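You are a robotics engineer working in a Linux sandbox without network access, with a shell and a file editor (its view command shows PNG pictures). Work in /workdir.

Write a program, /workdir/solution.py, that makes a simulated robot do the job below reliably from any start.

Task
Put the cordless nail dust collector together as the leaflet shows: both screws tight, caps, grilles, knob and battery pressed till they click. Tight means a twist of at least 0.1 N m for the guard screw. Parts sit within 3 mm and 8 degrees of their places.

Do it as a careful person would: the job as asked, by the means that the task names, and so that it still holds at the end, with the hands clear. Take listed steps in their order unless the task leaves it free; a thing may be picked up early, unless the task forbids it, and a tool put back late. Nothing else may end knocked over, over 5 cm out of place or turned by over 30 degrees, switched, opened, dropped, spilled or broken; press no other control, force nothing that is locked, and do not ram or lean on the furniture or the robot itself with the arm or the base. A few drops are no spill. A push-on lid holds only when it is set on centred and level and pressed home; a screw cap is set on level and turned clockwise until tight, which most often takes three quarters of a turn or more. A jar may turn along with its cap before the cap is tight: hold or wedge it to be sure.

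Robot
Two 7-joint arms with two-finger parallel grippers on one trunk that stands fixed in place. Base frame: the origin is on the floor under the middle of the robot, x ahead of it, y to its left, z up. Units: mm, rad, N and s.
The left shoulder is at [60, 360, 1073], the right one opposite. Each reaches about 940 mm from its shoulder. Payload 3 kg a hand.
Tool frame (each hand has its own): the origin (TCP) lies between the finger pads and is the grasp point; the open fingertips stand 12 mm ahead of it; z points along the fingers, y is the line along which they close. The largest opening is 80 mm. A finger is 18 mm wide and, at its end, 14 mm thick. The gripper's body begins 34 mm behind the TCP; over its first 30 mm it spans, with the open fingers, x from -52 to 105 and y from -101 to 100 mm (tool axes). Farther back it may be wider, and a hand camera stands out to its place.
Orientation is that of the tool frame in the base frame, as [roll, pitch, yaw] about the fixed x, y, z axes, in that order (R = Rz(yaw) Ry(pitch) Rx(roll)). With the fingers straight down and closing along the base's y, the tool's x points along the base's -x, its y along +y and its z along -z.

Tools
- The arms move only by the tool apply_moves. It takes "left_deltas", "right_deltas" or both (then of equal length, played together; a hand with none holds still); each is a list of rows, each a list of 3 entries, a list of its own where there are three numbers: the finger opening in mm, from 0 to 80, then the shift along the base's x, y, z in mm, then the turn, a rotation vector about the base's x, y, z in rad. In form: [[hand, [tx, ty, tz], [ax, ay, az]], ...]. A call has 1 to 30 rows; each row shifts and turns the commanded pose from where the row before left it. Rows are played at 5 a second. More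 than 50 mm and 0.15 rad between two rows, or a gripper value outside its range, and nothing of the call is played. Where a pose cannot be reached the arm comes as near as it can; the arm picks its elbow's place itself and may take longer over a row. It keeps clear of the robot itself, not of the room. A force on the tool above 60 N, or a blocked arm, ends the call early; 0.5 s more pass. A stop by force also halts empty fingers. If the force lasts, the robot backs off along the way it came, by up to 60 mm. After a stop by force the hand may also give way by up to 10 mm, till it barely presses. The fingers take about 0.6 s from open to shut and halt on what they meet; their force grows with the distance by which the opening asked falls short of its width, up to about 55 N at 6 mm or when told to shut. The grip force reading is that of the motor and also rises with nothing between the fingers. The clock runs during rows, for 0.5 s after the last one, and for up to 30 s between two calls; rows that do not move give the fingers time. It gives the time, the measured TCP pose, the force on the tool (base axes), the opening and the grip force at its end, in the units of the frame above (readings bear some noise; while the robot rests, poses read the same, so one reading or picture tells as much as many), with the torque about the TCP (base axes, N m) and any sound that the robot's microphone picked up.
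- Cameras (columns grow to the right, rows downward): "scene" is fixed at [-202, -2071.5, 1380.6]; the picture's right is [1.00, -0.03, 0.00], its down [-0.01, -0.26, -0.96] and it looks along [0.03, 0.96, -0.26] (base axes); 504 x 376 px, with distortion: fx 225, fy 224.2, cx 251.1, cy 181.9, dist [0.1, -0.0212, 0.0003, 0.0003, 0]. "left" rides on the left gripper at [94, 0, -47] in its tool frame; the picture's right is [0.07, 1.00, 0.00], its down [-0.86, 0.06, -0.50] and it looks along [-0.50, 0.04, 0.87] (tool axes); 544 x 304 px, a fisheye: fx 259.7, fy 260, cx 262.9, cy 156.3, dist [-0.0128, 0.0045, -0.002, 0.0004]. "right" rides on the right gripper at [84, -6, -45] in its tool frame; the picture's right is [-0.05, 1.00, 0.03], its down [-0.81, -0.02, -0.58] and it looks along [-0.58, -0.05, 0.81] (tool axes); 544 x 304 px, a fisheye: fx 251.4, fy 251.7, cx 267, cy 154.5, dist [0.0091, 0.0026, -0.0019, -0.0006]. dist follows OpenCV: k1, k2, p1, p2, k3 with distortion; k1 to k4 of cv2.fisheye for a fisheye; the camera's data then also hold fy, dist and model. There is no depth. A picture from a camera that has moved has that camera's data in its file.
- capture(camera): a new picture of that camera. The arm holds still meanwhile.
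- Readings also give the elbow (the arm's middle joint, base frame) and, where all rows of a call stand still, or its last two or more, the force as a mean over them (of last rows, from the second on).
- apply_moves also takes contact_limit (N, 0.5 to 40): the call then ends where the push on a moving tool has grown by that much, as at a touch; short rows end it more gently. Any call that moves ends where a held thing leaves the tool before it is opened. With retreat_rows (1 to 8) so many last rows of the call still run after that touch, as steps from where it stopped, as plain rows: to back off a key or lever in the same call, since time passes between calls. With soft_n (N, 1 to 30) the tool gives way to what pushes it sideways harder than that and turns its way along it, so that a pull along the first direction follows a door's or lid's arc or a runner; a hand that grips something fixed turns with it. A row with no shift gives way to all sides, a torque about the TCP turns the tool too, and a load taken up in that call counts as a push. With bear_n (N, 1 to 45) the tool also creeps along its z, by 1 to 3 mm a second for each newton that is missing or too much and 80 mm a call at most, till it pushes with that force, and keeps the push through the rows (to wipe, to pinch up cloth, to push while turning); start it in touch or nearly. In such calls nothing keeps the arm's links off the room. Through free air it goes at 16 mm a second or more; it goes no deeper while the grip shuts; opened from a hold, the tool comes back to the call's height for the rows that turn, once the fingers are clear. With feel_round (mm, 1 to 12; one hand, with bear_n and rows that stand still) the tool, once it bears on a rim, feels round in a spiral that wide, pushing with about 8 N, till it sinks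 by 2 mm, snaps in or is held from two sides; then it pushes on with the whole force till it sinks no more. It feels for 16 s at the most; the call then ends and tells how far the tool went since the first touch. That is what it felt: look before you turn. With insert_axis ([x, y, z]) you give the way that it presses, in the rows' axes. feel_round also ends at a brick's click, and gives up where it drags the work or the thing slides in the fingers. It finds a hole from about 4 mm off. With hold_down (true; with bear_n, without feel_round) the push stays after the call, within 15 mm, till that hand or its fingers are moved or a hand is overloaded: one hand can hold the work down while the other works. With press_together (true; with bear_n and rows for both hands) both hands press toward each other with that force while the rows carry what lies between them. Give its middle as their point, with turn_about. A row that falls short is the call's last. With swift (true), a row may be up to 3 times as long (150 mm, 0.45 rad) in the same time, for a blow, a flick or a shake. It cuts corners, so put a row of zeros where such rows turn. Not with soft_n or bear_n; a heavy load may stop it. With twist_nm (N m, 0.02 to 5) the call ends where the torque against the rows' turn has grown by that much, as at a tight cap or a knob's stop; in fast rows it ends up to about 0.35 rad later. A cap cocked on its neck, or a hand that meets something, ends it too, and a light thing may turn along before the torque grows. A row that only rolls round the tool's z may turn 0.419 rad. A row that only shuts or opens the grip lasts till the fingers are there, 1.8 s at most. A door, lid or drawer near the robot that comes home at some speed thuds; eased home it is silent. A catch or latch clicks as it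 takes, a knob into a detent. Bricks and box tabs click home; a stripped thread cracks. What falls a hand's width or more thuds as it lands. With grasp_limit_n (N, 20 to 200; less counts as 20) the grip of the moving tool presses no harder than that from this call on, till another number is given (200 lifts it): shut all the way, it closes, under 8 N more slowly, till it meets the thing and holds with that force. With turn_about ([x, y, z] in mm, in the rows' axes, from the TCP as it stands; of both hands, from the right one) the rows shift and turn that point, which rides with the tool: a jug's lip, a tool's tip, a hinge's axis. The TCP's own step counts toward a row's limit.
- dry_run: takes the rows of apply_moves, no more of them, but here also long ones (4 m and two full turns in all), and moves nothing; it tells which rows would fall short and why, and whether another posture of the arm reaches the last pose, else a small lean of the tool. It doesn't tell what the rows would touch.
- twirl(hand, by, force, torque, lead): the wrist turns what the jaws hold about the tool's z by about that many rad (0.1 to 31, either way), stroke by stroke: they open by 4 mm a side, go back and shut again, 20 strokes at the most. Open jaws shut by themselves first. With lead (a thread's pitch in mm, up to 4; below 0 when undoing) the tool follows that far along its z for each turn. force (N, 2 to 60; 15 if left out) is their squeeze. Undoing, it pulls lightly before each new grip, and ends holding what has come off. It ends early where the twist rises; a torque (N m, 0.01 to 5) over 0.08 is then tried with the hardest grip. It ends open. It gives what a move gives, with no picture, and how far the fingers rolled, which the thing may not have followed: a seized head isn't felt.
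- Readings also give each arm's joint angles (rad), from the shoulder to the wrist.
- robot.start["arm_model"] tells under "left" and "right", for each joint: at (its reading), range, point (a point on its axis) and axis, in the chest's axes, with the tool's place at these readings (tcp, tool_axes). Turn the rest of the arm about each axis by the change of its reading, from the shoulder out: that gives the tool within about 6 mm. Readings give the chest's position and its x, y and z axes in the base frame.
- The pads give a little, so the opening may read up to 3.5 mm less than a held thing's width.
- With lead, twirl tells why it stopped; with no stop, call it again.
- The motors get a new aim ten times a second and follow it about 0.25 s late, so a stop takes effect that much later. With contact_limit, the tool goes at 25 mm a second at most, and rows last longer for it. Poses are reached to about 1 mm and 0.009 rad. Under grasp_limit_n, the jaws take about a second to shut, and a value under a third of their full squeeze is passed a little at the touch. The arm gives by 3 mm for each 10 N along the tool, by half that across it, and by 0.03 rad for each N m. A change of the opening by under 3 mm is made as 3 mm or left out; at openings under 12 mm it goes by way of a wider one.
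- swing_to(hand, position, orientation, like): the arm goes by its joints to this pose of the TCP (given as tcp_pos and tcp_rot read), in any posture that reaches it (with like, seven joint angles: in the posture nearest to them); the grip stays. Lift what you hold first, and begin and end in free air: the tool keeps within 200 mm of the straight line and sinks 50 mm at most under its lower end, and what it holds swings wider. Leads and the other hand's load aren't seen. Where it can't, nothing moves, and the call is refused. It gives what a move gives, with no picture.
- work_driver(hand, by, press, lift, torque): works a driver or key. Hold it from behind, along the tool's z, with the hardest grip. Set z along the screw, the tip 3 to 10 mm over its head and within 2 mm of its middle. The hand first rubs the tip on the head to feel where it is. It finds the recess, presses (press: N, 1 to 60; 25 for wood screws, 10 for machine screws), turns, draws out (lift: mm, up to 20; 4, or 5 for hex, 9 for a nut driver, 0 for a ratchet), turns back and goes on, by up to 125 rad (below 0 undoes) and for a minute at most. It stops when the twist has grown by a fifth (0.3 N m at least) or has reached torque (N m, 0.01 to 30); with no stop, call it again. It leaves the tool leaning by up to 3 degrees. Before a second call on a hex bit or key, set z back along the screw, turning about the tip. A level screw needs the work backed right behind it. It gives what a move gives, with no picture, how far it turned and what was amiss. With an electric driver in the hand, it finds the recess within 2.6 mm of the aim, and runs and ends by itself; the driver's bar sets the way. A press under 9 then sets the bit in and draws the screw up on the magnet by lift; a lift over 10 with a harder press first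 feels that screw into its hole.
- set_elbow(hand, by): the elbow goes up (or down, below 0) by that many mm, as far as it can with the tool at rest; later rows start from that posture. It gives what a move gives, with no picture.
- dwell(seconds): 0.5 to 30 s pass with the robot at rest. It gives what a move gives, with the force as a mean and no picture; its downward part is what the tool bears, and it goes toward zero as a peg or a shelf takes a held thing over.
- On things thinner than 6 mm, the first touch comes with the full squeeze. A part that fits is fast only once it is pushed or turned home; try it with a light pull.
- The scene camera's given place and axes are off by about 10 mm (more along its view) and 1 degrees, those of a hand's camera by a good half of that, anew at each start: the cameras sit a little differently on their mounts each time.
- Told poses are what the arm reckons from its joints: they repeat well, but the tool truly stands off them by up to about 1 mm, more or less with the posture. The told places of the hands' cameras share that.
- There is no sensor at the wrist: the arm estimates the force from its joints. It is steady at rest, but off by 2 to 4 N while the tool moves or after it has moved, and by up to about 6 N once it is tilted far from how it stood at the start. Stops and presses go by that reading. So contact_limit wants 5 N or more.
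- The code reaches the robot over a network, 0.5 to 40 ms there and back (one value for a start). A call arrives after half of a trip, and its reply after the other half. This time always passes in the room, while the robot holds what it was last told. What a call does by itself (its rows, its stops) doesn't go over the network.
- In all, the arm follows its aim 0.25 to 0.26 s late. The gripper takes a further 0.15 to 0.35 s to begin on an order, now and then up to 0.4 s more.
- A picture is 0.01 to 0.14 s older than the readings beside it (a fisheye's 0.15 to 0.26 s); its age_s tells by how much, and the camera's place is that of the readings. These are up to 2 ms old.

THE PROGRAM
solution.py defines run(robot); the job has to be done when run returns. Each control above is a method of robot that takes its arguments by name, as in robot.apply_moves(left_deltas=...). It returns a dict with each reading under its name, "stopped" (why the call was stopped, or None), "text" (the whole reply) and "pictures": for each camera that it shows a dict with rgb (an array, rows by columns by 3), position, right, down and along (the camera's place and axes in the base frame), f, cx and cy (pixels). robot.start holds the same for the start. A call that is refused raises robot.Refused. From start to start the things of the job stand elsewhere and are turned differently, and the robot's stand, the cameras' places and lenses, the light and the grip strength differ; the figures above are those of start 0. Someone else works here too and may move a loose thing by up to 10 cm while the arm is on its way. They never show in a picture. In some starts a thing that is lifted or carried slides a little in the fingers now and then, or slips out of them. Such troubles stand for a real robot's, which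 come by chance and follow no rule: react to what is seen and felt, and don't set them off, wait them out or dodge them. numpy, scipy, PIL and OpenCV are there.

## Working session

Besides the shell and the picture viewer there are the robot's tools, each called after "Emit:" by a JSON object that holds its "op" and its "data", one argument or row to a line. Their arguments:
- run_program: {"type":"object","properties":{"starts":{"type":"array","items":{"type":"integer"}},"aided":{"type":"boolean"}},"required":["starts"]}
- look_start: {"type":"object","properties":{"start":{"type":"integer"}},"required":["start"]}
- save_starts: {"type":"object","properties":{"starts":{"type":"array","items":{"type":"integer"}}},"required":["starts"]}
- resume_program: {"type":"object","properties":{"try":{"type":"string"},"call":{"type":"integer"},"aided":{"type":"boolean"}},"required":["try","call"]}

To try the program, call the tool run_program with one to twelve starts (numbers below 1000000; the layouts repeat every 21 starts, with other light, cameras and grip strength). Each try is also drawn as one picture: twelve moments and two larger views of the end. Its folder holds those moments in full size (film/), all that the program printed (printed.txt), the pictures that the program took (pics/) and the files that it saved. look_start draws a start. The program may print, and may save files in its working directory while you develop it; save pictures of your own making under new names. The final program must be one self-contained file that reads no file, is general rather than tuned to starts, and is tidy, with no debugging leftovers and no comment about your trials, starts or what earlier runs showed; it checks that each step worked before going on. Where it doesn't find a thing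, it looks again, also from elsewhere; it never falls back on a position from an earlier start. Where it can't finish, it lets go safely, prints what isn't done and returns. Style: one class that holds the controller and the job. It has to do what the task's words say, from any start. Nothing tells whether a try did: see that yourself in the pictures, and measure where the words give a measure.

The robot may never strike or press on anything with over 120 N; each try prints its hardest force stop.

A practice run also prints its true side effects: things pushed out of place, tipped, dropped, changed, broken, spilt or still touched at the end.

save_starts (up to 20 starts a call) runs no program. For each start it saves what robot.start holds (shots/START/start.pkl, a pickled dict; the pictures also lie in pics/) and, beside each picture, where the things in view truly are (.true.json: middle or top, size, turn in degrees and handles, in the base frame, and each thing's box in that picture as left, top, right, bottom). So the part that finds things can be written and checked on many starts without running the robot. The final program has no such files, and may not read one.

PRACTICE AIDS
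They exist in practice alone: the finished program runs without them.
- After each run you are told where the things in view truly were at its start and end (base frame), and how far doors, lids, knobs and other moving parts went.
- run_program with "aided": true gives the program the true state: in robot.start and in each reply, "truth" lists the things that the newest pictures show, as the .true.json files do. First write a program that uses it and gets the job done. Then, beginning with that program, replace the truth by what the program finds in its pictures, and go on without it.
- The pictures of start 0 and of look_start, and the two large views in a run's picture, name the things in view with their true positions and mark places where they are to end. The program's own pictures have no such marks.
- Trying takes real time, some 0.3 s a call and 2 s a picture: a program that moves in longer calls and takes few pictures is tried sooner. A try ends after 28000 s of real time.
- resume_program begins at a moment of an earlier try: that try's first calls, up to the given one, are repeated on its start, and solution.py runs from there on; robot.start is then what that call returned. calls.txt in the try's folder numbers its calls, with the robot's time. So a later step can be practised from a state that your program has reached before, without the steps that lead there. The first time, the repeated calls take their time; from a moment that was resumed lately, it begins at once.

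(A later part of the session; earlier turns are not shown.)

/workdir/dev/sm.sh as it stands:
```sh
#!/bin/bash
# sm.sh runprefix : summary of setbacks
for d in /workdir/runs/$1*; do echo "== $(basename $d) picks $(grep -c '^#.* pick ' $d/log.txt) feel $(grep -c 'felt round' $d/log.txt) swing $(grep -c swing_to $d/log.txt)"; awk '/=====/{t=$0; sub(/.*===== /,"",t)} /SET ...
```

Emit:
{"op": "run_program", "data": {
  "starts": [42,3,5,11,14,15,17,19],
  "aided": true
}}

```text
start 42: the program ran to its end; ended at 654 s after 278 calls; force stops 0; side effects: none; picture: runs/045_start42/film.png
truly, at the start (base frame, mm): fan guard middle [845.0, 90.0, 743.0], turned -101.0 degrees; fan wheel middle [699.0, 218.0, 740.0], turned 81.0 degrees; filter cartridge middle [784.0, -404.0, 741.0], turned -28.0 degrees; fan wheel middle [740.0, 46.0, 740.0], turned 20.0 degrees; filter cartridge middle [692.0, -511.0, 741.0], turned 131.0 degrees; wrist rest middle [563.0, 171.0, 736.0], turned -103.0 degrees; hub cap middle [604.0, 52.0, 736.0], turned 11.0 degrees; filter grille middle [790.0, -662.0, 735.0], turned -99.0 degrees; hub cap middle [590.0, -63.0, 736.0], turned 50.0 degrees; guard screw middle [776.0, -599.0, 735.0], turned -29.0 degrees; filter grille middle [693.0, -635.0, 736.0], turned -125.0 degrees; speed knob middle [760.0, -548.0, 739.0], turned 26.0 degrees; battery pack middle [573.0, -247.0, 741.0], turned 74.0 degrees; cross screwdriver middle [589.0, -491.0, 746.0], turned -94.0 degrees; dust collector housing middle [730.0, -211.0, 757.0], turned -94.0 degrees; dust collector board middle [725.0, -210.0, 733.0], turned -94.0 degrees
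truly, at the end (base frame, mm): fan guard middle [735.0, -211.0, 785.0], turned 86.0 degrees; fan wheel middle [738.0, -170.0, 752.0], turned 132.0 degrees; filter cartridge middle [785.0, -404.0, 741.0], turned -28.0 degrees; fan wheel middle [732.0, -252.0, 752.0], turned 36.0 degrees; filter cartridge middle [693.0, -511.0, 741.0], turned 131.0 degrees; wrist rest middle [563.0, 171.0, 736.0], turned -103.0 degrees; hub cap middle [738.0, -170.0, 766.0], turned 145.0 degrees; guard screw middle [833.0, -327.0, 735.0], turned 128.0 degrees; filter grille middle [790.0, -662.0, 734.0], turned -99.0 degrees; guard screw middle [776.0, -599.0, 735.0], turned -29.0 degrees; filter grille middle [694.0, -634.0, 736.0], turned -125.0 degrees; speed knob middle [760.0, -548.0, 739.0], turned 26.0 degrees; battery pack middle [573.0, -247.0, 741.0], turned 74.0 degrees; dust collector housing middle [730.0, -211.0, 757.0], turned -94.0 degrees; dust collector board middle [725.0, -210.0, 733.0], turned -94.0 degrees; dust collector leaflet middle [1002.0, -231.0, 851.0], turned -94.0 degrees
HALT the fingers met something
sim 654 real 1034 cpu 220 calls 278 rss 532

start 3: the program ran to its end; ended at 1438 s after 784 calls; force stops 0; side effects: none; picture: runs/045_start3/film.png
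truly, at the start (base frame, mm): fan guard middle [829.0, 135.0, 749.0], turned 89.0 degrees; fan wheel middle [708.0, 255.0, 746.0], turned -27.0 degrees; filter cartridge middle [816.0, -457.0, 747.0], turned -66.0 degrees; fan wheel middle [731.0, 170.0, 746.0], turned 7.0 degrees; filter cartridge middle [670.0, -454.0, 747.0], turned -174.0 degrees; wrist rest middle [623.0, 182.0, 756.0], turned 125.0 degrees; hub cap middle [582.0, 73.0, 742.0], turned -62.0 degrees; filter grille middle [888.0, -542.0, 743.0], turned -93.0 degrees; hub cap middle [635.0, -303.0, 742.0], turned -128.0 degrees; guard screw middle [584.0, -81.0, 742.0], turned -7.0 degrees; filter grille middle [808.0, -337.0, 743.0], turned -125.0 degrees; speed knob middle [583.0, -50.0, 745.0], turned -144.0 degrees; battery pack middle [588.0, -261.0, 747.0], turned 166.0 degrees; cross screwdriver middle [611.0, -434.0, 753.0], turned -90.0 degrees; dust collector housing middle [731.0, -144.0, 764.0], turned -90.0 degrees; dust collector board middle [726.0, -144.0, 739.0], turned -90.0 degrees
truly, at the end (base frame, mm): fan guard middle [733.0, -149.0, 791.0], turned 90.0 degrees; filter cartridge middle [733.0, -190.0, 793.0], turned -90.0 degrees; filter cartridge middle [733.0, -107.0, 793.0], turned -90.0 degrees; wrist rest middle [661.0, -148.0, 787.0], turned 90.0 degrees; guard screw middle [733.0, -55.0, 780.0], turned 34.0 degrees; filter grille middle [733.0, -190.0, 802.0], turned -90.0 degrees; filter grille middle [733.0, -107.0, 802.0], turned -91.0 degrees; speed knob middle [797.0, -80.0, 788.0], turned -115.0 degrees; battery pack middle [796.0, -190.0, 778.0], turned -90.0 degrees; cross screwdriver middle [608.0, -435.0, 753.0], turned -90.0 degrees
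sim 1438 real 2359 cpu 213 calls 784 rss 547

start 5: the program ran to its end; ended at 893 s after 389 calls; force stops 0; side effects: dx board hangs over the edge; picture: runs/045_start5/film.png
truly, at the start (base frame, mm): fan guard middle [858.0, 258.0, 752.0], turned -177.0 degrees; fan wheel middle [678.0, 312.0, 749.0], turned -41.0 degrees; filter cartridge middle [851.0, -279.0, 750.0], turned -143.0 degrees; fan wheel middle [721.0, 169.0, 749.0], turned -64.0 degrees; filter cartridge middle [884.0, -379.0, 750.0], turned -143.0 degrees; wrist rest middle [609.0, 205.0, 759.0], turned 128.0 degrees; hub cap middle [781.0, 90.0, 745.0], turned 175.0 degrees; filter grille middle [902.0, -491.0, 746.0], turned 89.0 degrees; hub cap middle [550.0, 219.0, 745.0], turned -138.0 degrees; filter grille middle [775.0, -459.0, 746.0], turned -37.0 degrees; speed knob middle [614.0, -189.0, 748.0], turned 161.0 degrees; battery pack middle [772.0, -341.0, 750.0], turned 138.0 degrees; cross screwdriver middle [651.0, -381.0, 756.0], turned -85.0 degrees; dust collector housing middle [745.0, -82.0, 767.0], turned -85.0 degrees; dust collector board middle [740.0, -82.0, 742.0], turned -85.0 degrees
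truly, at the end (base frame, mm): fan guard middle [661.0, -90.0, 794.0], turned -85.0 degrees; fan wheel middle [657.0, -49.0, 761.0], turned -108.0 degrees; filter cartridge middle [765.0, -285.0, 750.0], turned -142.0 degrees; fan wheel middle [664.0, -131.0, 761.0], turned -65.0 degrees; filter cartridge middle [800.0, -385.0, 750.0], turned -142.0 degrees; wrist rest middle [521.0, 196.0, 759.0], turned 128.0 degrees; hub cap middle [665.0, -131.0, 776.0], turned -146.0 degrees; guard screw middle [670.0, -184.0, 785.0], turned -23.0 degrees; filter grille middle [820.0, -497.0, 746.0], turned 90.0 degrees; hub cap middle [657.0, -49.0, 776.0], turned -98.0 degrees; guard screw middle [652.0, 4.0, 783.0], turned 97.0 degrees; filter grille middle [693.0, -465.0, 746.0], turned -36.0 degrees; battery pack middle [688.0, -348.0, 750.0], turned 138.0 degrees; dust collector housing middle [656.0, -90.0, 767.0], turned -85.0 degrees; dust collector board middle [653.0, -89.0, 742.0], turned -85.0 degrees; cross screwdriver middle [565.0, -389.0, 756.0], turned -84.0 degrees
HALT the fingers met something
sim 894 real 1452 cpu 195 calls 389 rss 536

start 11: the program ran to its end; ended at 895 s after 374 calls; force stops 0; side effects: dx board hangs over the edge; picture: runs/045_start11/film.png
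truly, at the start (base frame, mm): fan guard middle [918.0, 192.0, 754.0], turned 143.0 degrees; fan wheel middle [733.0, 252.0, 751.0], turned -33.0 degrees; filter cartridge middle [840.0, -296.0, 751.0], turned -98.0 degrees; fan wheel middle [628.0, 31.0, 751.0], turned 160.0 degrees; filter cartridge middle [765.0, -408.0, 751.0], turned 130.0 degrees; wrist rest middle [617.0, 195.0, 757.0], turned 75.0 degrees; hub cap middle [809.0, 65.0, 747.0], turned 40.0 degrees; guard screw middle [599.0, -45.0, 746.0], turned 128.0 degrees; filter grille middle [795.0, -503.0, 747.0], turned -99.0 degrees; hub cap middle [748.0, 46.0, 747.0], turned -79.0 degrees; guard screw middle [764.0, -312.0, 746.0], turned 156.0 degrees; filter grille middle [705.0, -499.0, 747.0], turned 155.0 degrees; speed knob middle [590.0, -241.0, 750.0], turned 142.0 degrees; battery pack middle [610.0, -151.0, 752.0], turned 100.0 degrees; cross screwdriver middle [601.0, -382.0, 757.0], turned -96.0 degrees; dust collector housing middle [749.0, -105.0, 768.0], turned -96.0 degrees
truly, at the end (base frame, mm): fan guard middle [669.0, -101.0, 796.0], turned 84.0 degrees; fan wheel middle [673.0, -60.0, 763.0], turned -49.0 degrees; filter cartridge middle [756.0, -288.0, 751.0], turned -98.0 degrees; fan wheel middle [665.0, -141.0, 763.0], turned 95.0 degrees; filter cartridge middle [681.0, -399.0, 751.0], turned 130.0 degrees; wrist rest middle [536.0, 204.0, 757.0], turned 74.0 degrees; hub cap middle [673.0, -60.0, 777.0], turned 52.0 degrees; guard screw middle [678.0, -7.0, 784.0], turned 62.0 degrees; filter grille middle [712.0, -495.0, 747.0], turned -99.0 degrees; hub cap middle [665.0, -141.0, 777.0], turned 3.0 degrees; guard screw middle [659.0, -194.0, 786.0], turned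 -33.0 degrees; filter grille middle [621.0, -491.0, 747.0], turned 155.0 degrees; speed knob middle [506.0, -233.0, 750.0], turned 143.0 degrees; battery pack middle [525.0, -142.0, 752.0], turned 100.0 degrees; dust collector housing middle [664.0, -100.0, 768.0], turned -96.0 degrees; dust collector board middle [658.0, -97.0, 744.0], turned -96.0 degrees
HALT the fingers met something
sim 895 real 1457 cpu 199 calls 374 rss 547

start 14: the program ran to its end; ended at 850 s after 366 calls; force stops 0; side effects: dx board hangs over the edge; picture: runs/045_start14/film.png
truly, at the start (base frame, mm): fan guard middle [856.0, 222.0, 745.0], turned 94.0 degrees; fan wheel middle [713.0, 308.0, 742.0], turned 117.0 degrees; filter cartridge middle [863.0, -275.0, 742.0], turned -179.0 degrees; fan wheel middle [724.0, 213.0, 742.0], turned 133.0 degrees; filter cartridge middle [901.0, -369.0, 742.0], turned -69.0 degrees; wrist rest middle [637.0, 229.0, 751.0], turned 94.0 degrees; hub cap middle [762.0, 368.0, 738.0], turned -87.0 degrees; guard screw middle [665.0, -228.0, 737.0], turned -130.0 degrees; filter grille middle [881.0, -464.0, 738.0], turned -152.0 degrees; hub cap middle [598.0, 121.0, 738.0], turned 67.0 degrees; guard screw middle [630.0, -182.0, 737.0], turned -1.0 degrees; filter grille middle [785.0, -251.0, 738.0], turned -174.0 degrees; speed knob middle [727.0, -338.0, 741.0], turned -173.0 degrees; battery pack middle [612.0, -65.0, 743.0], turned 63.0 degrees; cross screwdriver middle [674.0, -370.0, 748.0], turned -86.0 degrees; dust collector housing middle [771.0, -71.0, 759.0], turned -86.0 degrees
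truly, at the end (base frame, mm): fan guard middle [691.0, -82.0, 787.0], turned 95.0 degrees; fan wheel middle [688.0, -41.0, 754.0], turned 122.0 degrees; filter cartridge middle [779.0, -282.0, 742.0], turned -179.0 degrees; fan wheel middle [695.0, -122.0, 754.0], turned 157.0 degrees; filter cartridge middle [817.0, -376.0, 742.0], turned -69.0 degrees; wrist rest middle [553.0, 223.0, 751.0], turned 94.0 degrees; hub cap middle [688.0, -41.0, 768.0], turned -144.0 degrees; guard screw middle [699.0, -175.0, 777.0], turned 76.0 degrees; filter grille middle [797.0, -470.0, 738.0], turned -152.0 degrees; hub cap middle [695.0, -123.0, 768.0], turned 92.0 degrees; guard screw middle [684.0, 12.0, 775.0], turned 44.0 degrees; filter grille middle [701.0, -258.0, 738.0], turned -174.0 degrees; speed knob middle [643.0, -344.0, 741.0], turned -173.0 degrees; battery pack middle [528.0, -71.0, 743.0], turned 63.0 degrees; dust collector housing middle [687.0, -82.0, 759.0], turned -85.0 degrees; dust collector board middle [681.0, -78.0, 735.0], turned -86.0 degrees
HALT the fingers met something
sim 850 real 1422 cpu 202 calls 366 rss 536

start 15: the program ran to its end; ended at 1502 s after 844 calls; force stops 0; side effects: none; picture: runs/045_start15/film.png
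truly, at the start (base frame, mm): fan guard middle [825.0, 268.0, 734.0], turned -79.0 degrees; fan wheel middle [663.0, 389.0, 731.0], turned 34.0 degrees; filter cartridge middle [795.0, -214.0, 732.0], turned 26.0 degrees; fan wheel middle [702.0, 248.0, 731.0], turned -161.0 degrees; filter cartridge middle [915.0, -323.0, 732.0], turned 177.0 degrees; wrist rest middle [593.0, 45.0, 739.0], turned 97.0 degrees; hub cap middle [661.0, 127.0, 727.0], turned 137.0 degrees; filter grille middle [928.0, -434.0, 728.0], turned -60.0 degrees; hub cap middle [880.0, 124.0, 727.0], turned -89.0 degrees; filter grille middle [805.0, -474.0, 726.0], turned 155.0 degrees; speed knob middle [744.0, -327.0, 730.0], turned 144.0 degrees; battery pack middle [817.0, -297.0, 745.0], turned 104.0 degrees; cross screwdriver middle [678.0, -328.0, 738.0], turned -85.0 degrees; dust collector housing middle [770.0, -28.0, 749.0], turned -85.0 degrees; dust collector board middle [765.0, -29.0, 724.0], turned -85.0 degrees
truly, at the end (base frame, mm): fan guard middle [773.0, -28.0, 776.0], turned -85.0 degrees; filter cartridge middle [778.0, -69.0, 778.0], turned -85.0 degrees; filter cartridge middle [770.0, 13.0, 778.0], turned -85.0 degrees; wrist rest middle [702.0, -34.0, 772.0], turned 95.0 degrees; filter grille middle [778.0, -69.0, 787.0], turned -85.0 degrees; guard screw middle [764.0, 65.0, 765.0], turned 38.0 degrees; filter grille middle [770.0, 13.0, 787.0], turned 95.0 degrees; speed knob middle [830.0, 47.0, 773.0], turned 117.0 degrees; battery pack middle [841.0, -62.0, 764.0], turned 95.0 degrees; cross screwdriver middle [678.0, -329.0, 735.0], turned -82.0 degrees
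sim 1502 real 2549 cpu 263 calls 842 rss 537

start 17: the program ran to its end; ended at 1268 s after 653 calls; force stops 0; side effects: none; picture: runs/045_start17/film.png
truly, at the start (base frame, mm): fan guard middle [867.0, 241.0, 742.0], turned 106.0 degrees; fan wheel middle [754.0, 279.0, 739.0], turned 116.0 degrees; filter cartridge middle [784.0, -362.0, 740.0], turned 165.0 degrees; fan wheel middle [826.0, 51.0, 739.0], turned -95.0 degrees; filter cartridge middle [780.0, -482.0, 740.0], turned -135.0 degrees; wrist rest middle [689.0, 117.0, 748.0], turned -145.0 degrees; hub cap middle [595.0, -55.0, 735.0], turned -76.0 degrees; guard screw middle [583.0, -251.0, 734.0], turned 133.0 degrees; filter grille middle [755.0, -581.0, 735.0], turned -62.0 degrees; hub cap middle [592.0, -146.0, 735.0], turned -131.0 degrees; guard screw middle [701.0, -494.0, 734.0], turned 130.0 degrees; filter grille middle [656.0, -562.0, 735.0], turned -111.0 degrees; speed knob middle [641.0, -391.0, 738.0], turned 117.0 degrees; battery pack middle [700.0, -436.0, 740.0], turned 53.0 degrees; cross screwdriver middle [590.0, -423.0, 745.0], turned -96.0 degrees; dust collector housing middle [740.0, -147.0, 756.0], turned -96.0 degrees
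truly, at the end (base frame, mm): fan guard middle [744.0, -149.0, 784.0], turned 83.0 degrees; filter cartridge middle [749.0, -109.0, 786.0], turned -97.0 degrees; filter cartridge middle [739.0, -190.0, 786.0], turned -97.0 degrees; wrist rest middle [673.0, -142.0, 779.0], turned -96.0 degrees; filter grille middle [739.0, -190.0, 794.0], turned -96.0 degrees; guard screw middle [755.0, -56.0, 772.0], turned 84.0 degrees; filter grille middle [749.0, -109.0, 794.0], turned -96.0 degrees; speed knob middle [815.0, -87.0, 781.0], turned 153.0 degrees; battery pack middle [803.0, -197.0, 771.0], turned 84.0 degrees; cross screwdriver middle [595.0, -426.0, 745.0], turned -96.0 degrees
sim 1268 real 2086 cpu 241 calls 653 rss 519

start 19: the program ran to its end; ended at 1880 s after 998 calls; force stops 0; side effects: none; picture: runs/045_start19/film.png
truly, at the start (base frame, mm): fan guard middle [901.0, 279.0, 740.0], turned -62.0 degrees; fan wheel middle [757.0, 328.0, 737.0], turned -139.0 degrees; filter cartridge middle [801.0, -279.0, 738.0], turned -87.0 degrees; fan wheel middle [568.0, 1.0, 737.0], turned 82.0 degrees; filter cartridge middle [831.0, -411.0, 738.0], turned -50.0 degrees; wrist rest middle [583.0, 152.0, 739.0], turned 105.0 degrees; hub cap middle [698.0, 219.0, 733.0], turned 20.0 degrees; filter grille middle [804.0, -515.0, 733.0], turned -60.0 degrees; hub cap middle [565.0, -91.0, 733.0], turned -5.0 degrees; guard screw middle [736.0, -412.0, 732.0], turned -32.0 degrees; filter grille middle [652.0, -461.0, 733.0], turned 117.0 degrees; speed knob middle [699.0, -309.0, 736.0], turned 151.0 degrees; battery pack middle [843.0, -193.0, 738.0], turned 78.0 degrees; cross screwdriver middle [578.0, -351.0, 743.0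], turned -96.0 degrees; dust collector housing middle [725.0, -74.0, 754.0], turned -96.0 degrees; dust collector board middle [720.0, -74.0, 730.0], turned -96.0 degrees
truly, at the end (base frame, mm): fan guard middle [725.0, -76.0, 782.0], turned -95.0 degrees; filter cartridge middle [729.0, -35.0, 784.0], turned -95.0 degrees; filter cartridge middle [721.0, -116.0, 784.0], turned -95.0 degrees; wrist rest middle [654.0, -69.0, 777.0], turned -95.0 degrees; guard screw middle [734.0, 18.0, 770.0], turned -4.0 degrees; filter grille middle [721.0, -116.0, 792.0], turned -95.0 degrees; filter grille middle [729.0, -35.0, 793.0], turned 84.0 degrees; speed knob middle [795.0, -11.0, 779.0], turned 48.0 degrees; battery pack middle [785.0, -121.0, 769.0], turned 85.0 degrees; cross screwdriver middle [577.0, -353.0, 743.0], turned -95.0 degrees
sim 1880 real 3111 cpu 367 calls 998 rss 546
```

```bash
cd /workdir; dev/sm.sh 045 | cut -c1-150
```

```text
== 045_start11 picks 7 feel 2 swing 0
[fit screw 2] #314 SETBACK the fingers met something
[fit screw 2] #344 SETBACK the fingers met something
[fit screw 2] #374 SETBACK the fingers met something
== 045_start14 picks 7 feel 0 swing 1
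[fit screw 2] #304 SETBACK the fingers met something
[fit screw 2] #334 SETBACK the fingers met something
[fit screw 2] #366 SETBACK the fingers met something
== 045_start15 picks 20 feel 2 swing 2
[tighten the screws]   518 r n28 t951/1696 [600.5  36.9 937.4] w32.4/39 right hand out of reach, approached as far as the arm can: row 6 (row 6: joint
[tighten the screws] #519 SETBACK it found no way there; nothing moved
[tighten the screws]   520 r n24 t953/1699 [599.7  35.7 942.1] w32.4/39 right hand out of reach, approached as far as the arm can: row 2 (row 2: joint
[tighten the screws]   525 r n15 t962/1714 [597.8 -50.7 904.3] w80.0/0 right hand out of reach, approached as far as the arm can: row 4 (row 4: joint 
[tighten the screws]   526 r n2 t963/1714 [597.  -51.4 912.7] w80.0/0 right hand out of reach, approached as far as the arm can: row 1 (row 1: joint 5
[tighten the screws]   543 l n18 t998/1743 [660.3  22.6 894.6] w79.3/0 left hand out of reach, approached as far as the arm can: row 14 (row 14: joint
[tighten the screws]   544 l n2 t999/1744 [661.   25.4 918.5] w79.3/0 left hand out of reach, approached as far as the arm can: row 1 (row 1: joint 1 
== 045_start17 picks 17 feel 2 swing 2
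== 045_start19 picks 21 feel 4 swing 7
[draw the board nearer] #54 SETBACK it slipped out of the fingers
[tighten the screws] #634 SETBACK a screw does not come tight
[fit rest 1]   951 l n26 t1794/2993 [755.6 281.1 855. ] w80.0/0 left hand out of reach, approached as far as the arm can: row 23 (row 23: joint 1, 7 a
== 045_start3 picks 20 feel 1 swing 2
[tighten the screws]   395 l n10 t806/1361 [ 600.4 -172.9  898.4] w80.0/0 left hand out of reach, approached as far as the arm can: row 4 (row 4: join
[tighten the screws]   425 l n10 t849/1431 [ 599.2 -174.9  898.1] w80.0/0 left hand out of reach, approached as far as the arm can: row 5 (row 5: join
[fit grille 2] #584 SETBACK it slipped out of the fingers
[fit grille 2]   600 l n18 t1116/1848 [566.9 -44.2 914.2] w80.0/0 left hand out of reach, approached as far as the arm can: row 5 (row 5: joint 1 at i
[fit grille 2]   601 l n2 t1117/1848 [568.7 -42.6 947.6] w80.0/0 left hand out of reach, approached as far as the arm can: row 1 (row 1: joint 1 at it
== 045_start42 picks 9 feel 1 swing 0
[fit screw 1] #200 SETBACK the fingers met something
[fit screw 1] #239 SETBACK the fingers met something
[fit screw 1] #278 SETBACK the fingers met something
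== 045_start5 picks 8 feel 2 swing 1
[fit screw 2] #327 SETBACK the fingers met something
[fit screw 2] #357 SETBACK the fingers met something
[fit screw 2] #389 SETBACK the fingers met something
```

```bash
cd /workdir && wc -l src/* && sed -n 1,420p src/e_job.py
```

```text
   224 src/a_geometry.py
   263 src/b_vision.py
   207 src/c_finding.py
   385 src/d_planning.py
   796 src/e_job.py
    55 src/f_run.py
  1930 total


# ---------------------------------------------------------------- the controller and the job

PARTS = (FAN, CAP, GUARD, SCREW, FILTER, GRILLE, BATTERY, KNOB, REST)
FLAT_TOPPED = (FILTER, GRILLE, BATTERY, REST)
SEARCH_ORDER = (DRIVER, REST, FAN, BATTERY, FILTER, GUARD, GRILLE, CAP, KNOB, SCREW)
SURVEY = ((-96, 360, 155, 0, 14), (-96, 110, 135, 0, 15), (0, 53, 130, 90, 12), (81, 110, 130, 170, 19), (67, 360, 145, 165, 24))
SURE, LIKELY = .52, .4
ATTEMPTS = 6
THREAD, PITCH, ROLL = 7, 1, 282
TIGHT = .42


def middle_of(part):
    return carry(part.pose, part.kind.form.middle)


def ridge_of(part):
    """The line that a part has to be seen from both sides of, or zero."""
    if part.kind in (CAP, KNOB):
        return np.cross(Z, part.pose[:3, 2])
    return part.pose[:3, :3] @ (Y * (part.kind is REST) + Z * (part.kind is DRIVER))


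class Setback(Exception):
    """A step did not go as planned."""


class Assembler:
    """Drives the two arms, keeps track of where everything is, and builds the dust collector."""

    def __init__(self, robot):
        self.robot, self.reading, self.sounds = robot, robot.start, []
        self.hands = [Record(name=name, side=side, offset=np.zeros(3), correction=np.eye(4), opening=80., load=None,
                             shoulder=robot.start['chest position'] + np.array([60., 360 * side, 0]),
                             parking=shift(500, 470 * side, 1080) @ DOWN) for name, side in SIDE.items()]
        for hand in self.hands:
            hand.aim = self.tool(hand)
            hand.mount = inverse(hand.aim) @ told_pose(robot.start['pictures'][hand.name])
            hand.posture = self.read(hand, 'joint angles')
        self.shoulders = [hand.shoulder for hand in self.hands]
        self.housing = self.board = self.leaflet = None
        self.parts, self.doubts, self.places, self.map = [], {}, {}, Record(key=None)
        self.done = []  #D

    # ------------------------------------------------------------ moving

    def read(self, hand, name):
        return np.array(self.reading[f'{hand.name}_{name}'], float)

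    def tool(self, hand):
        pose = shift(*self.read(hand, 'tcp_pos') + hand.offset)
        pose[:3, :3] = Rotation.from_euler('xyz', self.read(hand, 'tcp_rot')).as_matrix()
        return pose

    def rows(self, hand, poses):
        """The rows that lead through the poses. The robot takes them in tenths of a mm."""
        rows = []
        for pose in poses:
            step, swing = (pose - hand.aim)[:3, 3].round(1), np.radians(rotation_of(pose @ inverse(hand.aim))).round(4)
            rows.append([float(hand.opening), step.tolist(), swing.tolist()])
            hand.aim = twist(np.r_[hand.aim[:3, 3] + step, np.degrees(swing)]) @ shift(*-hand.aim[:3, 3]) @ hand.aim
        return rows

    def play(self, *tracks, **options):
        """Plays the rows of one hand or of both. Tells whether they were played to the end."""
        for first in range(0, len(tracks[0][1]), 30):
            self.reading = self.robot.apply_moves(
                **{f'{hand.name}_deltas': rows[first:first + 30] for hand, rows in tracks}, **options)
            text, stopped = self.reading['text'], self.reading['stopped']
            self.sounds += re.findall('snap|click|pop|crack', ' '.join(re.findall('heard:.*', text)))
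            if stopped or 'out of reach' in text or 'bear_n' in options:
                for hand, _ in tracks:
                    hand.aim = self.tool(hand)
                if 'left the tool' in text:
                    self.lose(tracks[0][0])
                return False
        return True

    def lose(self, hand):
        """Notes about where the hand's load has fallen."""
        part, hand.load = hand.load, None
        if part:
            pose = self.tool(hand) @ part.held
            part.pose = shift(0, 0, 5 - headroom(self.terrain(part), 0, carry(pose, part.kind.form.middle))) @ pose
        raise Setback('it slipped out of the fingers')

    def move(self, hand, *goals, stride=48.):
        """Goes through free air by way of the goals and comes to rest. Tells whether the tool got there."""
        rows = [row for goal in (*goals, goals[-1]) for row in self.rows(hand, steps(hand.aim, goal, stride))]
        self.play((hand, rows))
        error = inverse(goals[-1]) @ self.tool(hand)
        hand.aim = hand.aim @ twist(.35 * untwist(inverse(hand.aim) @ self.tool(hand)))
        hand.unloaded = self.read(hand, 'ft_force')
        return length(error[:3, 3]) < 5 and length(rotation_of(error)) < 2.5

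    def lower(self, hand, distance, stride=5., limit=8, up=Z):
        """Goes straight down until the tool meets something. Tells how much of the distance is left."""
        goal = shift(*-distance * up) @ hand.aim
        if not self.play((hand, self.rows(hand, steps(hand.aim, goal, stride))), contact_limit=limit):
            hand.aim = shift(*up * (up @ (hand.aim - goal)[:3, 3])) @ goal
        return up @ (self.tool(hand) - goal)[:3, 3]

    def lift(self, hand, distance, up=Z):
        self.play((hand, self.rows(hand, steps(hand.aim, shift(*distance * up) @ hand.aim, 12))))

    def press(self, hand, force, deepest, ease=True):
        """Pushes down until the force is reached, something clicks or the tool is at the deepest height.

        The arm stretches outward under the load, so the push is aimed a little toward its shoulder.
        Tells the lowest height that the tool reached.
        """
        inward = unit((hand.shoulder - hand.aim[:3, 3]) * (1, 1, 0))
        begun, heard, push = hand.aim, len(self.sounds), np.zeros(3)
        while push[2] < force - 2 and len(self.sounds) == heard and self.tool(hand)[2, 3] > deepest and (begun - hand.aim)[2, 3] < 70:
            step = np.clip((force - push[2]) / 3, 1, 4) * (.19 * inward - Z) + np.clip(push * (.12, .12, 0), -1, 1)
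            if not self.play((hand, self.rows(hand, [shift(*step) @ hand.aim]))):
                break
            push = self.read(hand, 'ft_force') - hand.unloaded
        reached = self.tool(hand)[2, 3]
        if ease:
            self.play((hand, self.rows(hand, steps(hand.aim, shift(0, 0, reached - begun[2, 3]) @ begun, 10))))
        return reached

    def set_fingers(self, hand, opening, **options):
        hand.opening = min(opening, 80)
        self.play((hand, self.rows(hand, [hand.aim] * 2)), **options)

    def fly(self, hand, goal):
        points = np.vstack([BODY, finger_points(self.read(hand, 'width')), finger_points(hand.opening)])
        load, floor, stride = np.zeros((0, 3)), self.ceiling(), 48
        if hand.load:
            load, floor, stride = carry(hand.load.held, hand.load.kind.form.sparse), self.board[2, 3] + BOARD + 27, 25
        return self.move(hand, *flight(self.terrain(), hand.shoulder, hand.aim, goal, points, load, floor), stride=stride)

    def unwind(self, hand):
        """Brings the arm to its parking place in its first posture."""
        self.move(hand, shift(0, 0, max(self.ceiling() + 170 - hand.aim[2, 3], 0)) @ hand.aim)
        self.reading = self.robot.swing_to(
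            hand=hand.name, position=hand.parking[:3, 3].tolist(), orientation=[np.pi, 0, np.pi], like=hand.posture.tolist())
        hand.aim = self.tool(hand)

    def park(self, hand):
        if length((hand.aim - hand.parking)[:3, 3]) > 10:
            if not self.fly(hand, hand.parking) or np.abs(self.read(hand, 'joint angles') - hand.posture).max() > 1.5:
                self.unwind(hand)

    def travel(self, hand, goal, alone=True):
        """Takes the hand over all things to the goal, with the other hand out of the way."""
        if alone:
            self.park(self.other(hand))
        if not self.fly(hand, goal):
            self.unwind(hand)
            if not self.fly(hand, goal):
                raise Setback('the arm does not get there')

    @staticmethod
    def feasible(plan):
        if not np.isfinite(plan.cost):
            raise Setback('no hand can get at it')
        return plan

    def other(self, hand):
        return self.hands[hand is self.hands[0]]

    # ------------------------------------------------------------ what stands where

    def assembly(self):
        """The shape of the housing with the parts that are on it."""
        return joined([(SHAPES['housing'], np.zeros(3))] + [(p.kind.form, p.seat[:3, 3]) for p in self.parts if p.fitted])

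    def loose(self, *without):
        away = [id(part) for part in (*without, *(hand.load for hand in self.hands))]
        return [part for part in self.parts if not part.fitted and id(part) not in away]

    def things(self, *without):
        fixed = [(self.assembly(), self.housing), (SHAPES['blocks'], self.board), (SHAPES['leaflet'], self.leaflet)]
        return [(form, pose) for form, pose in fixed if pose is not None] + [(p.kind.form, p.pose) for p in self.loose(*without)]

    def terrain(self, *without):
        things = self.things(*without) + [(SHAPES['board'], self.board)] if self.board is not None else []
        key = [(form.hull.sum(), pose.round(1).tolist()) for form, pose in things]
        if key != self.map.key:
            self.map = Record(key=key, terrain=make_terrain(things, self.board[2, 3] + TABLE if things else 0))
        return self.map.terrain

    def bare_board(self):
        return make_terrain([(SHAPES['board'], self.board)], self.board[2, 3] + TABLE)

    def drawn(self):
        """How far the board has been drawn toward the robot."""
        return (inverse(self.board) @ self.places['board'])[0, 3]

    def ceiling(self):
        """A height that no loose part reaches."""
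        return self.shoulders[0][2] - 150 if self.board is None else self.board[2, 3] + 8

    # ------------------------------------------------------------ looking

    def look(self, hand):
        picture = self.robot.capture(camera=hand.name)['pictures'][hand.name]
        return make_view(picture, hand, self.read(hand, 'width'))

    def look_from(self, hand, tool, alone=True):
        hand.opening = 80
        self.travel(hand, tool, alone)
        return self.look(hand)

    def overview(self):
        """Finds the housing roughly."""
        for hand, y in ((self.hands[1], -130), (self.hands[0], 60), (self.hands[1], -300), (self.hands[0], 250)):
            view = self.look_from(hand, shift(560, y, hand.shoulder[2] - 15) @ DOWN)
            fit = find_housing(view, hand.shoulder[2] - 300)
            note('overview', fit.share, fit.pose[:3, 3])  #D
            if fit.share > .4:
                self.housing = self.board = levelled(fit.pose)
                self.leaflet = find_leaflet([view], self.housing)
                return
        raise Setback('the housing is not to be seen')

    def look_around(self, hand):
        """Pictures of the hand's half of the board from the front, the side and the back."""
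        tools = [self.board @ shift(x, y * hand.side, z) @ turn(Z, -yaw * hand.side) @ turn(Y, pitch) @ DOWN
                 for x, y, z, yaw, pitch in SURVEY]
        return [self.look_from(hand, within_reach(self.terrain(), hand.shoulder, tool)) for tool in tools]

    def touch(self, point, hands, leeway=5):
        """Sets the shut fingertips of one of the hands down on the point. Tells that hand, and the height that it feels."""
        plan = pressing(self.terrain(), [h.shoulder for h in hands], point, [h.aim for h in hands])
        hand = hands[self.feasible(plan).arm]
        hand.opening = 0
        self.travel(hand, shift(0, 0, leeway + 15) @ plan.choice)
        if self.lower(hand, leeway + 12) < 2:
            self.lower(hand, 9, stride=1.2, limit=6)
        return hand, point[2] + (self.tool(hand) - plan.choice)[2, 3]

    def survey(self):
        """Measures the housing with each hand, sets both to the same frame, and finds all other things."""
        self.overview()
        views = []
        for hand in self.hands[::-1]:
            own = [self.look_from(hand, self.board @ shift(-170, 150 * hand.side, 250) @ DOWN)] + self.look_around(hand)
            self.housing = calibrate(own, self.housing)[0]
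            note('calibrated', hand.name, housing=self.housing)  #D
            level = self.touch(carry(self.housing, (-62, 90 * hand.side, 0)), [hand])[1]
            felt = abs(level - self.housing[2, 3]) < 4
            self.housing, hand.correction = calibrate(own, self.housing, level if felt else None)
            note('felt', hand.name, housing=self.housing)  #D
            if views:
                hand.offset = (self.board - self.housing)[:3, 3]
                hand.aim = shift(*hand.offset) @ hand.aim
            self.housing = self.board = shift(*hand.offset) @ self.housing
            views += [altered(view, camera=shift(*hand.offset) @ view.camera) for view in own]
        self.leaflet = find_leaflet([view for view in views if view.camera[0, 2] > .2], self.housing)
        note('leaflet', (inverse(self.housing) @ self.leaflet)[:3, 3])  #D
        self.places['board'] = self.board
        self.take_stock(views)

    def find_housing_again(self, views, height=.4):
        """Follows the housing, which stands loose on the board. Tells its pose as these views show it."""
        for span, enough in ((5, .5), (36, .36), (105, .45)):
            fit = follow(views, self.assembly(), self.housing, (span, span, 0), spread(min(span / 3, 30), 1), (3, 3, height, .05, .05, 1))
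            note('housing', span, fit.share, untwist(inverse(self.housing) @ fit.pose), housing=fit.pose)  #D
            if fit.share > enough:
                self.housing = shift(0, 0, (self.board - fit.pose)[2, 3]) @ levelled(fit.pose)
                return levelled(fit.pose)
        raise Setback('the housing is not where it was')

    def look_again(self):
        """Looks over the whole board and finds everything anew."""
        views = [view for hand in sorted(self.hands, key=lambda hand: hand.aim[2, 3]) for view in self.look_around(hand)]
        self.find_housing_again(views[1:4] + views[6:9])
        poses = sweep(views, SHAPES['blocks'], [self.board @ turn(Z, a) for a in spread(2, .5)], lattice(spread(20, 1), spread(8, 1), [0]), 2)
        self.board = levelled(best_fit(views, SHAPES['board'], poses, (3, 3, .001, .001, .001, 1), screens=self.things()[:1]).pose)
        note('board', board=self.board)  #D
        self.take_stock(views)

    def inspect(self, kind, spot, part=None):
        """The best fit of a part of the kind at the spot, seen from near, with the views that were taken."""
        ridge = ridge_of(part) if part else np.zeros(3)
        plan = self.feasible(viewpoints(self.terrain(), self.shoulders, spot, kind.form.radius, self.ceiling(), ridge))
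        views, things = [self.look_from(self.hands[plan.arm], tool) for tool in plan.choice], self.things(part)
        fit = examine(kind, views, self.board, things, self.bare_board(), spot, 9 if kind.small else 20)
        if fit.share < SURE + .08:
            taken = [p.fitted for p in self.parts if p.kind is kind]
            seats = [self.housing @ seat for number, seat in enumerate(kind.seats, 1) if number not in taken]
            fit = max(fit, examine(kind, views, self.board, things, self.terrain(part), spot, 20),
                      *[fit_in_seat(kind, views, seat, things) for seat in seats if length((seat[:3, 3] - spot)[:2]) < 20],
                      key=lambda fit: fit.evidence)
        if kind is BATTERY:
            fit.pose = label_up(views, fit.pose, things)
        note('inspect', fit.share, **{kind.name: fit.pose})  #D
        return altered(fit, views=views)

    def spots_below(self, kind, views, count):
        area = (PLAN[..., 0] > min(self.drawn() - 211, -172)) & (carry(inverse(self.leaflet) @ self.board, PLAN)[..., 2] > 0)
        return likely_spots(kind, views, self.board, self.things(), area, count)

    def spots_on_housing(self, kind, views, count):
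        others = self.things()[1:] + [(kind.form, self.housing @ p.seat) for p in self.parts if p.kind is kind and p.fitted]
        area = (np.abs(PLAN[..., :2]) < (100, 140)).all(-1)
        return likely_spots(kind, views, self.housing @ shift(0, 0, -BOARD), others, area, count)

    def glance(self, kind, views, former):
        """The pose of a new part of the kind, if the views show one plainly. former: where such parts were before."""
        spots, terrain = [] if kind.form.shiny else former + self.spots_below(kind, views, 6 if kind.small else 2), self.bare_board()
        fits = [examine(kind, views, self.board, self.things(), terrain, spot, 9 if kind.small else 20) for spot in spots]
        fits = sorted(fits, key=lambda fit: -fit.evidence)
        note('find', kind, *[f.share for f in fits], *[versus(kind.name, f.pose, sum((v.truth for v in views), [])) for f in fits[:1]])  #D
        return fits[0].pose if fits and fits[0].share > SURE else None

    def search(self, kind, views, former):
        """The pose of a new part of the kind, if a close look at the likely spots finds one."""
        best, tried = Record(pose=None, share=LIKELY), []
        while best.share < SURE and len(tried) < (9 if kind.small else 4):
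            lists = [former] + [spots(kind, views, len(tried) + 3) for spots in (self.spots_below, self.spots_on_housing)]
            ranking = [(rank + handicap + min([length(spot - old) / 50 for old in former] + [4]), spot)
                       for spots, handicap in zip(lists, (0, 0, 2 if former else 7)) for rank, spot in enumerate(spots)
                       if all(length(spot - old) > 12 for old in tried)]
            if not ranking:
                break
            tried.append(min(ranking, key=lambda entry: entry[0])[1])
            with suppress(Setback):
                fit = self.inspect(kind, tried[-1])
                best, views = max(best, fit, key=lambda fit: fit.share), views + fit.views
        return best.pose

    def missing(self):
        return [kind for kind in SEARCH_ORDER if sum(part.kind is kind for part in self.parts) < max(len(kind.seats), 1)]

    def take_stock(self, views):
        """Finds all loose parts: first those in plain sight, then those that take a search."""
        former, self.parts = self.loose(), [part for part in self.parts if part.fitted]
        for finder in (self.glance, self.search):
            for kind in SEARCH_ORDER:
                while any(kind is other for other in self.missing()):
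                    pose = finder(kind, views, [middle_of(old) for old in former if old.kind is kind and all(
                        length(middle_of(old) - middle_of(part)) > 10 for part in self.loose() if part.kind is kind)])
                    if pose is None:
                        break
                    self.parts.append(Record(kind=kind, pose=settled(kind, pose, self.board), fitted=None, missed=False, tight=False))

    def count_parts(self):
        for kind in self.missing():
            raise Setback(f'a {kind.name} is nowhere to be seen')

    def available(self, kind):
        parts = [part for part in self.loose() if part.kind is kind]
        if not parts:
            raise Setback(f'a {kind.name} is nowhere to be seen')
        return parts

    def locate(self, part):
        """Measures where the part lies; a second time if it turns out to lie another way."""
        for _ in range(2):
            fit, ridge = self.inspect(part.kind, middle_of(part), part), ridge_of(part)
            if fit.share < LIKELY:
                raise Setback('it is no longer there')
            part.pose = settled(part.kind, fit.pose, self.board)
            if abs(ridge_of(part) @ ridge) > length(ridge_of(part)) - .4:
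                break

    def see_load(self, hand, views):
        """Measures how the part sits between the fingers."""
        part, form = hand.load, hand.load.kind.form
        views = [altered(v, camera=inverse(v.tool) @ v.camera, screens=[(v.screens[0][0], np.eye(4))]) for v in views]
        fit = refine(views, form, part.held, (2, .5, .5, 1, 3, 1))
        if fit.extent > 20 and fit.share < .6:
            poses = sweep(views, form, [turn(Y, a) @ part.held for a in spread(24, 4)], lattice(spread(10, .6), [0], spread(10, .6)), 3)
            slid = best_fit(views, form, poses, (2, .5, 2, 1, 3, 1))
            note('  slid?', fit.share, slid.share, untwist(slid.pose @ inverse(part.held)))  #D
            fit = slid if slid.share > max(fit.share + .15, LIKELY) and slid.evidence > fit.evidence else fit
        note('held', fit.share, int(fit.extent), carry(fit.pose, form.middle) - carry(part.held, form.middle), rotation_of(fit.pose @ inverse(part.held)), **{part.kind.name: self.tool(hand) @ fit.pose})  #D
        if fit.share > .25:
            part.held = fit.pose

    # ------------------------------------------------------------ picking and placing

    def pick(self, part, hop):
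        """Takes the part as the hop says. Tells the hand."""
        hand, grip, pose = self.hands[hop.arm], hop.grip, hop.start
        tool, form = pose @ grip.tool, part.kind.form
        self.doubts[part.kind.name][hop.arm, hop.way] += 1
        up = way_out(tool)
        hand.opening = min(grip.width + SPARE + angle_between(pose[:3, 2], part.pose[:3, 2]) / 3, 80)
        self.travel(hand, shift(*32 * up) @ tool)
        there = refine([self.look(hand)], form, part.pose, (2, 2, .5, .5, .5, 2), screens=nearby(self.things(part), pose[:3, 3], 150))
        note('pick', part, hand, tool, there.share, int(there.extent), (there.pose - part.pose)[:3, 3], **{part.kind.name: pose})  #D
        if there.extent > 25 and there.share < .2:
            raise Setback('it is no longer there')
        if self.lower(hand, 32, up=up) > 3.5:
            self.lift(hand, 25, up)
            raise Setback('the fingers met something')
        self.set_fingers(hand, 0, grasp_limit_n=200)
        if abs(self.read(hand, 'width') + 1 - grip.width) > (4 if grip.seats else 6):
            self.let_go(hand)
            raise Setback('the grip missed')
        part.held = twist(untwist(inverse(self.tool(hand)) @ tool) * (1, 0, 1, 0, 1, 0)) @ inverse(grip.tool)
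        hand.load, part.pose = part, pose
        self.lift(hand, 24)
        return hand

    def let_go(self, hand, nudge=None):
        hand.load = None
        self.set_fingers(hand, max(self.read(hand, 'width') + SPARE, 16))
        if nudge is not None:
            self.move(hand, shift(*nudge) @ hand.aim, stride=4)
        self.lift(hand, 24, way_out(hand.aim))

    def set_down(self, hand, landing, pose):
        """Lowers the load to its landing and lets it go, so that it comes to rest at the pose.

        The wrist rest takes a nudge to tip over.
        """
        self.travel(hand, shift(0, 0, 28) @ landing @ inverse(hand.load.held))
        if self.lower(hand, 24) > 3 or self.lower(hand, 4.5, stride=1.5, limit=6) > 7:
            self.lift(hand, 20)
            raise Setback('the spot is taken')
        hand.load.pose = pose
```

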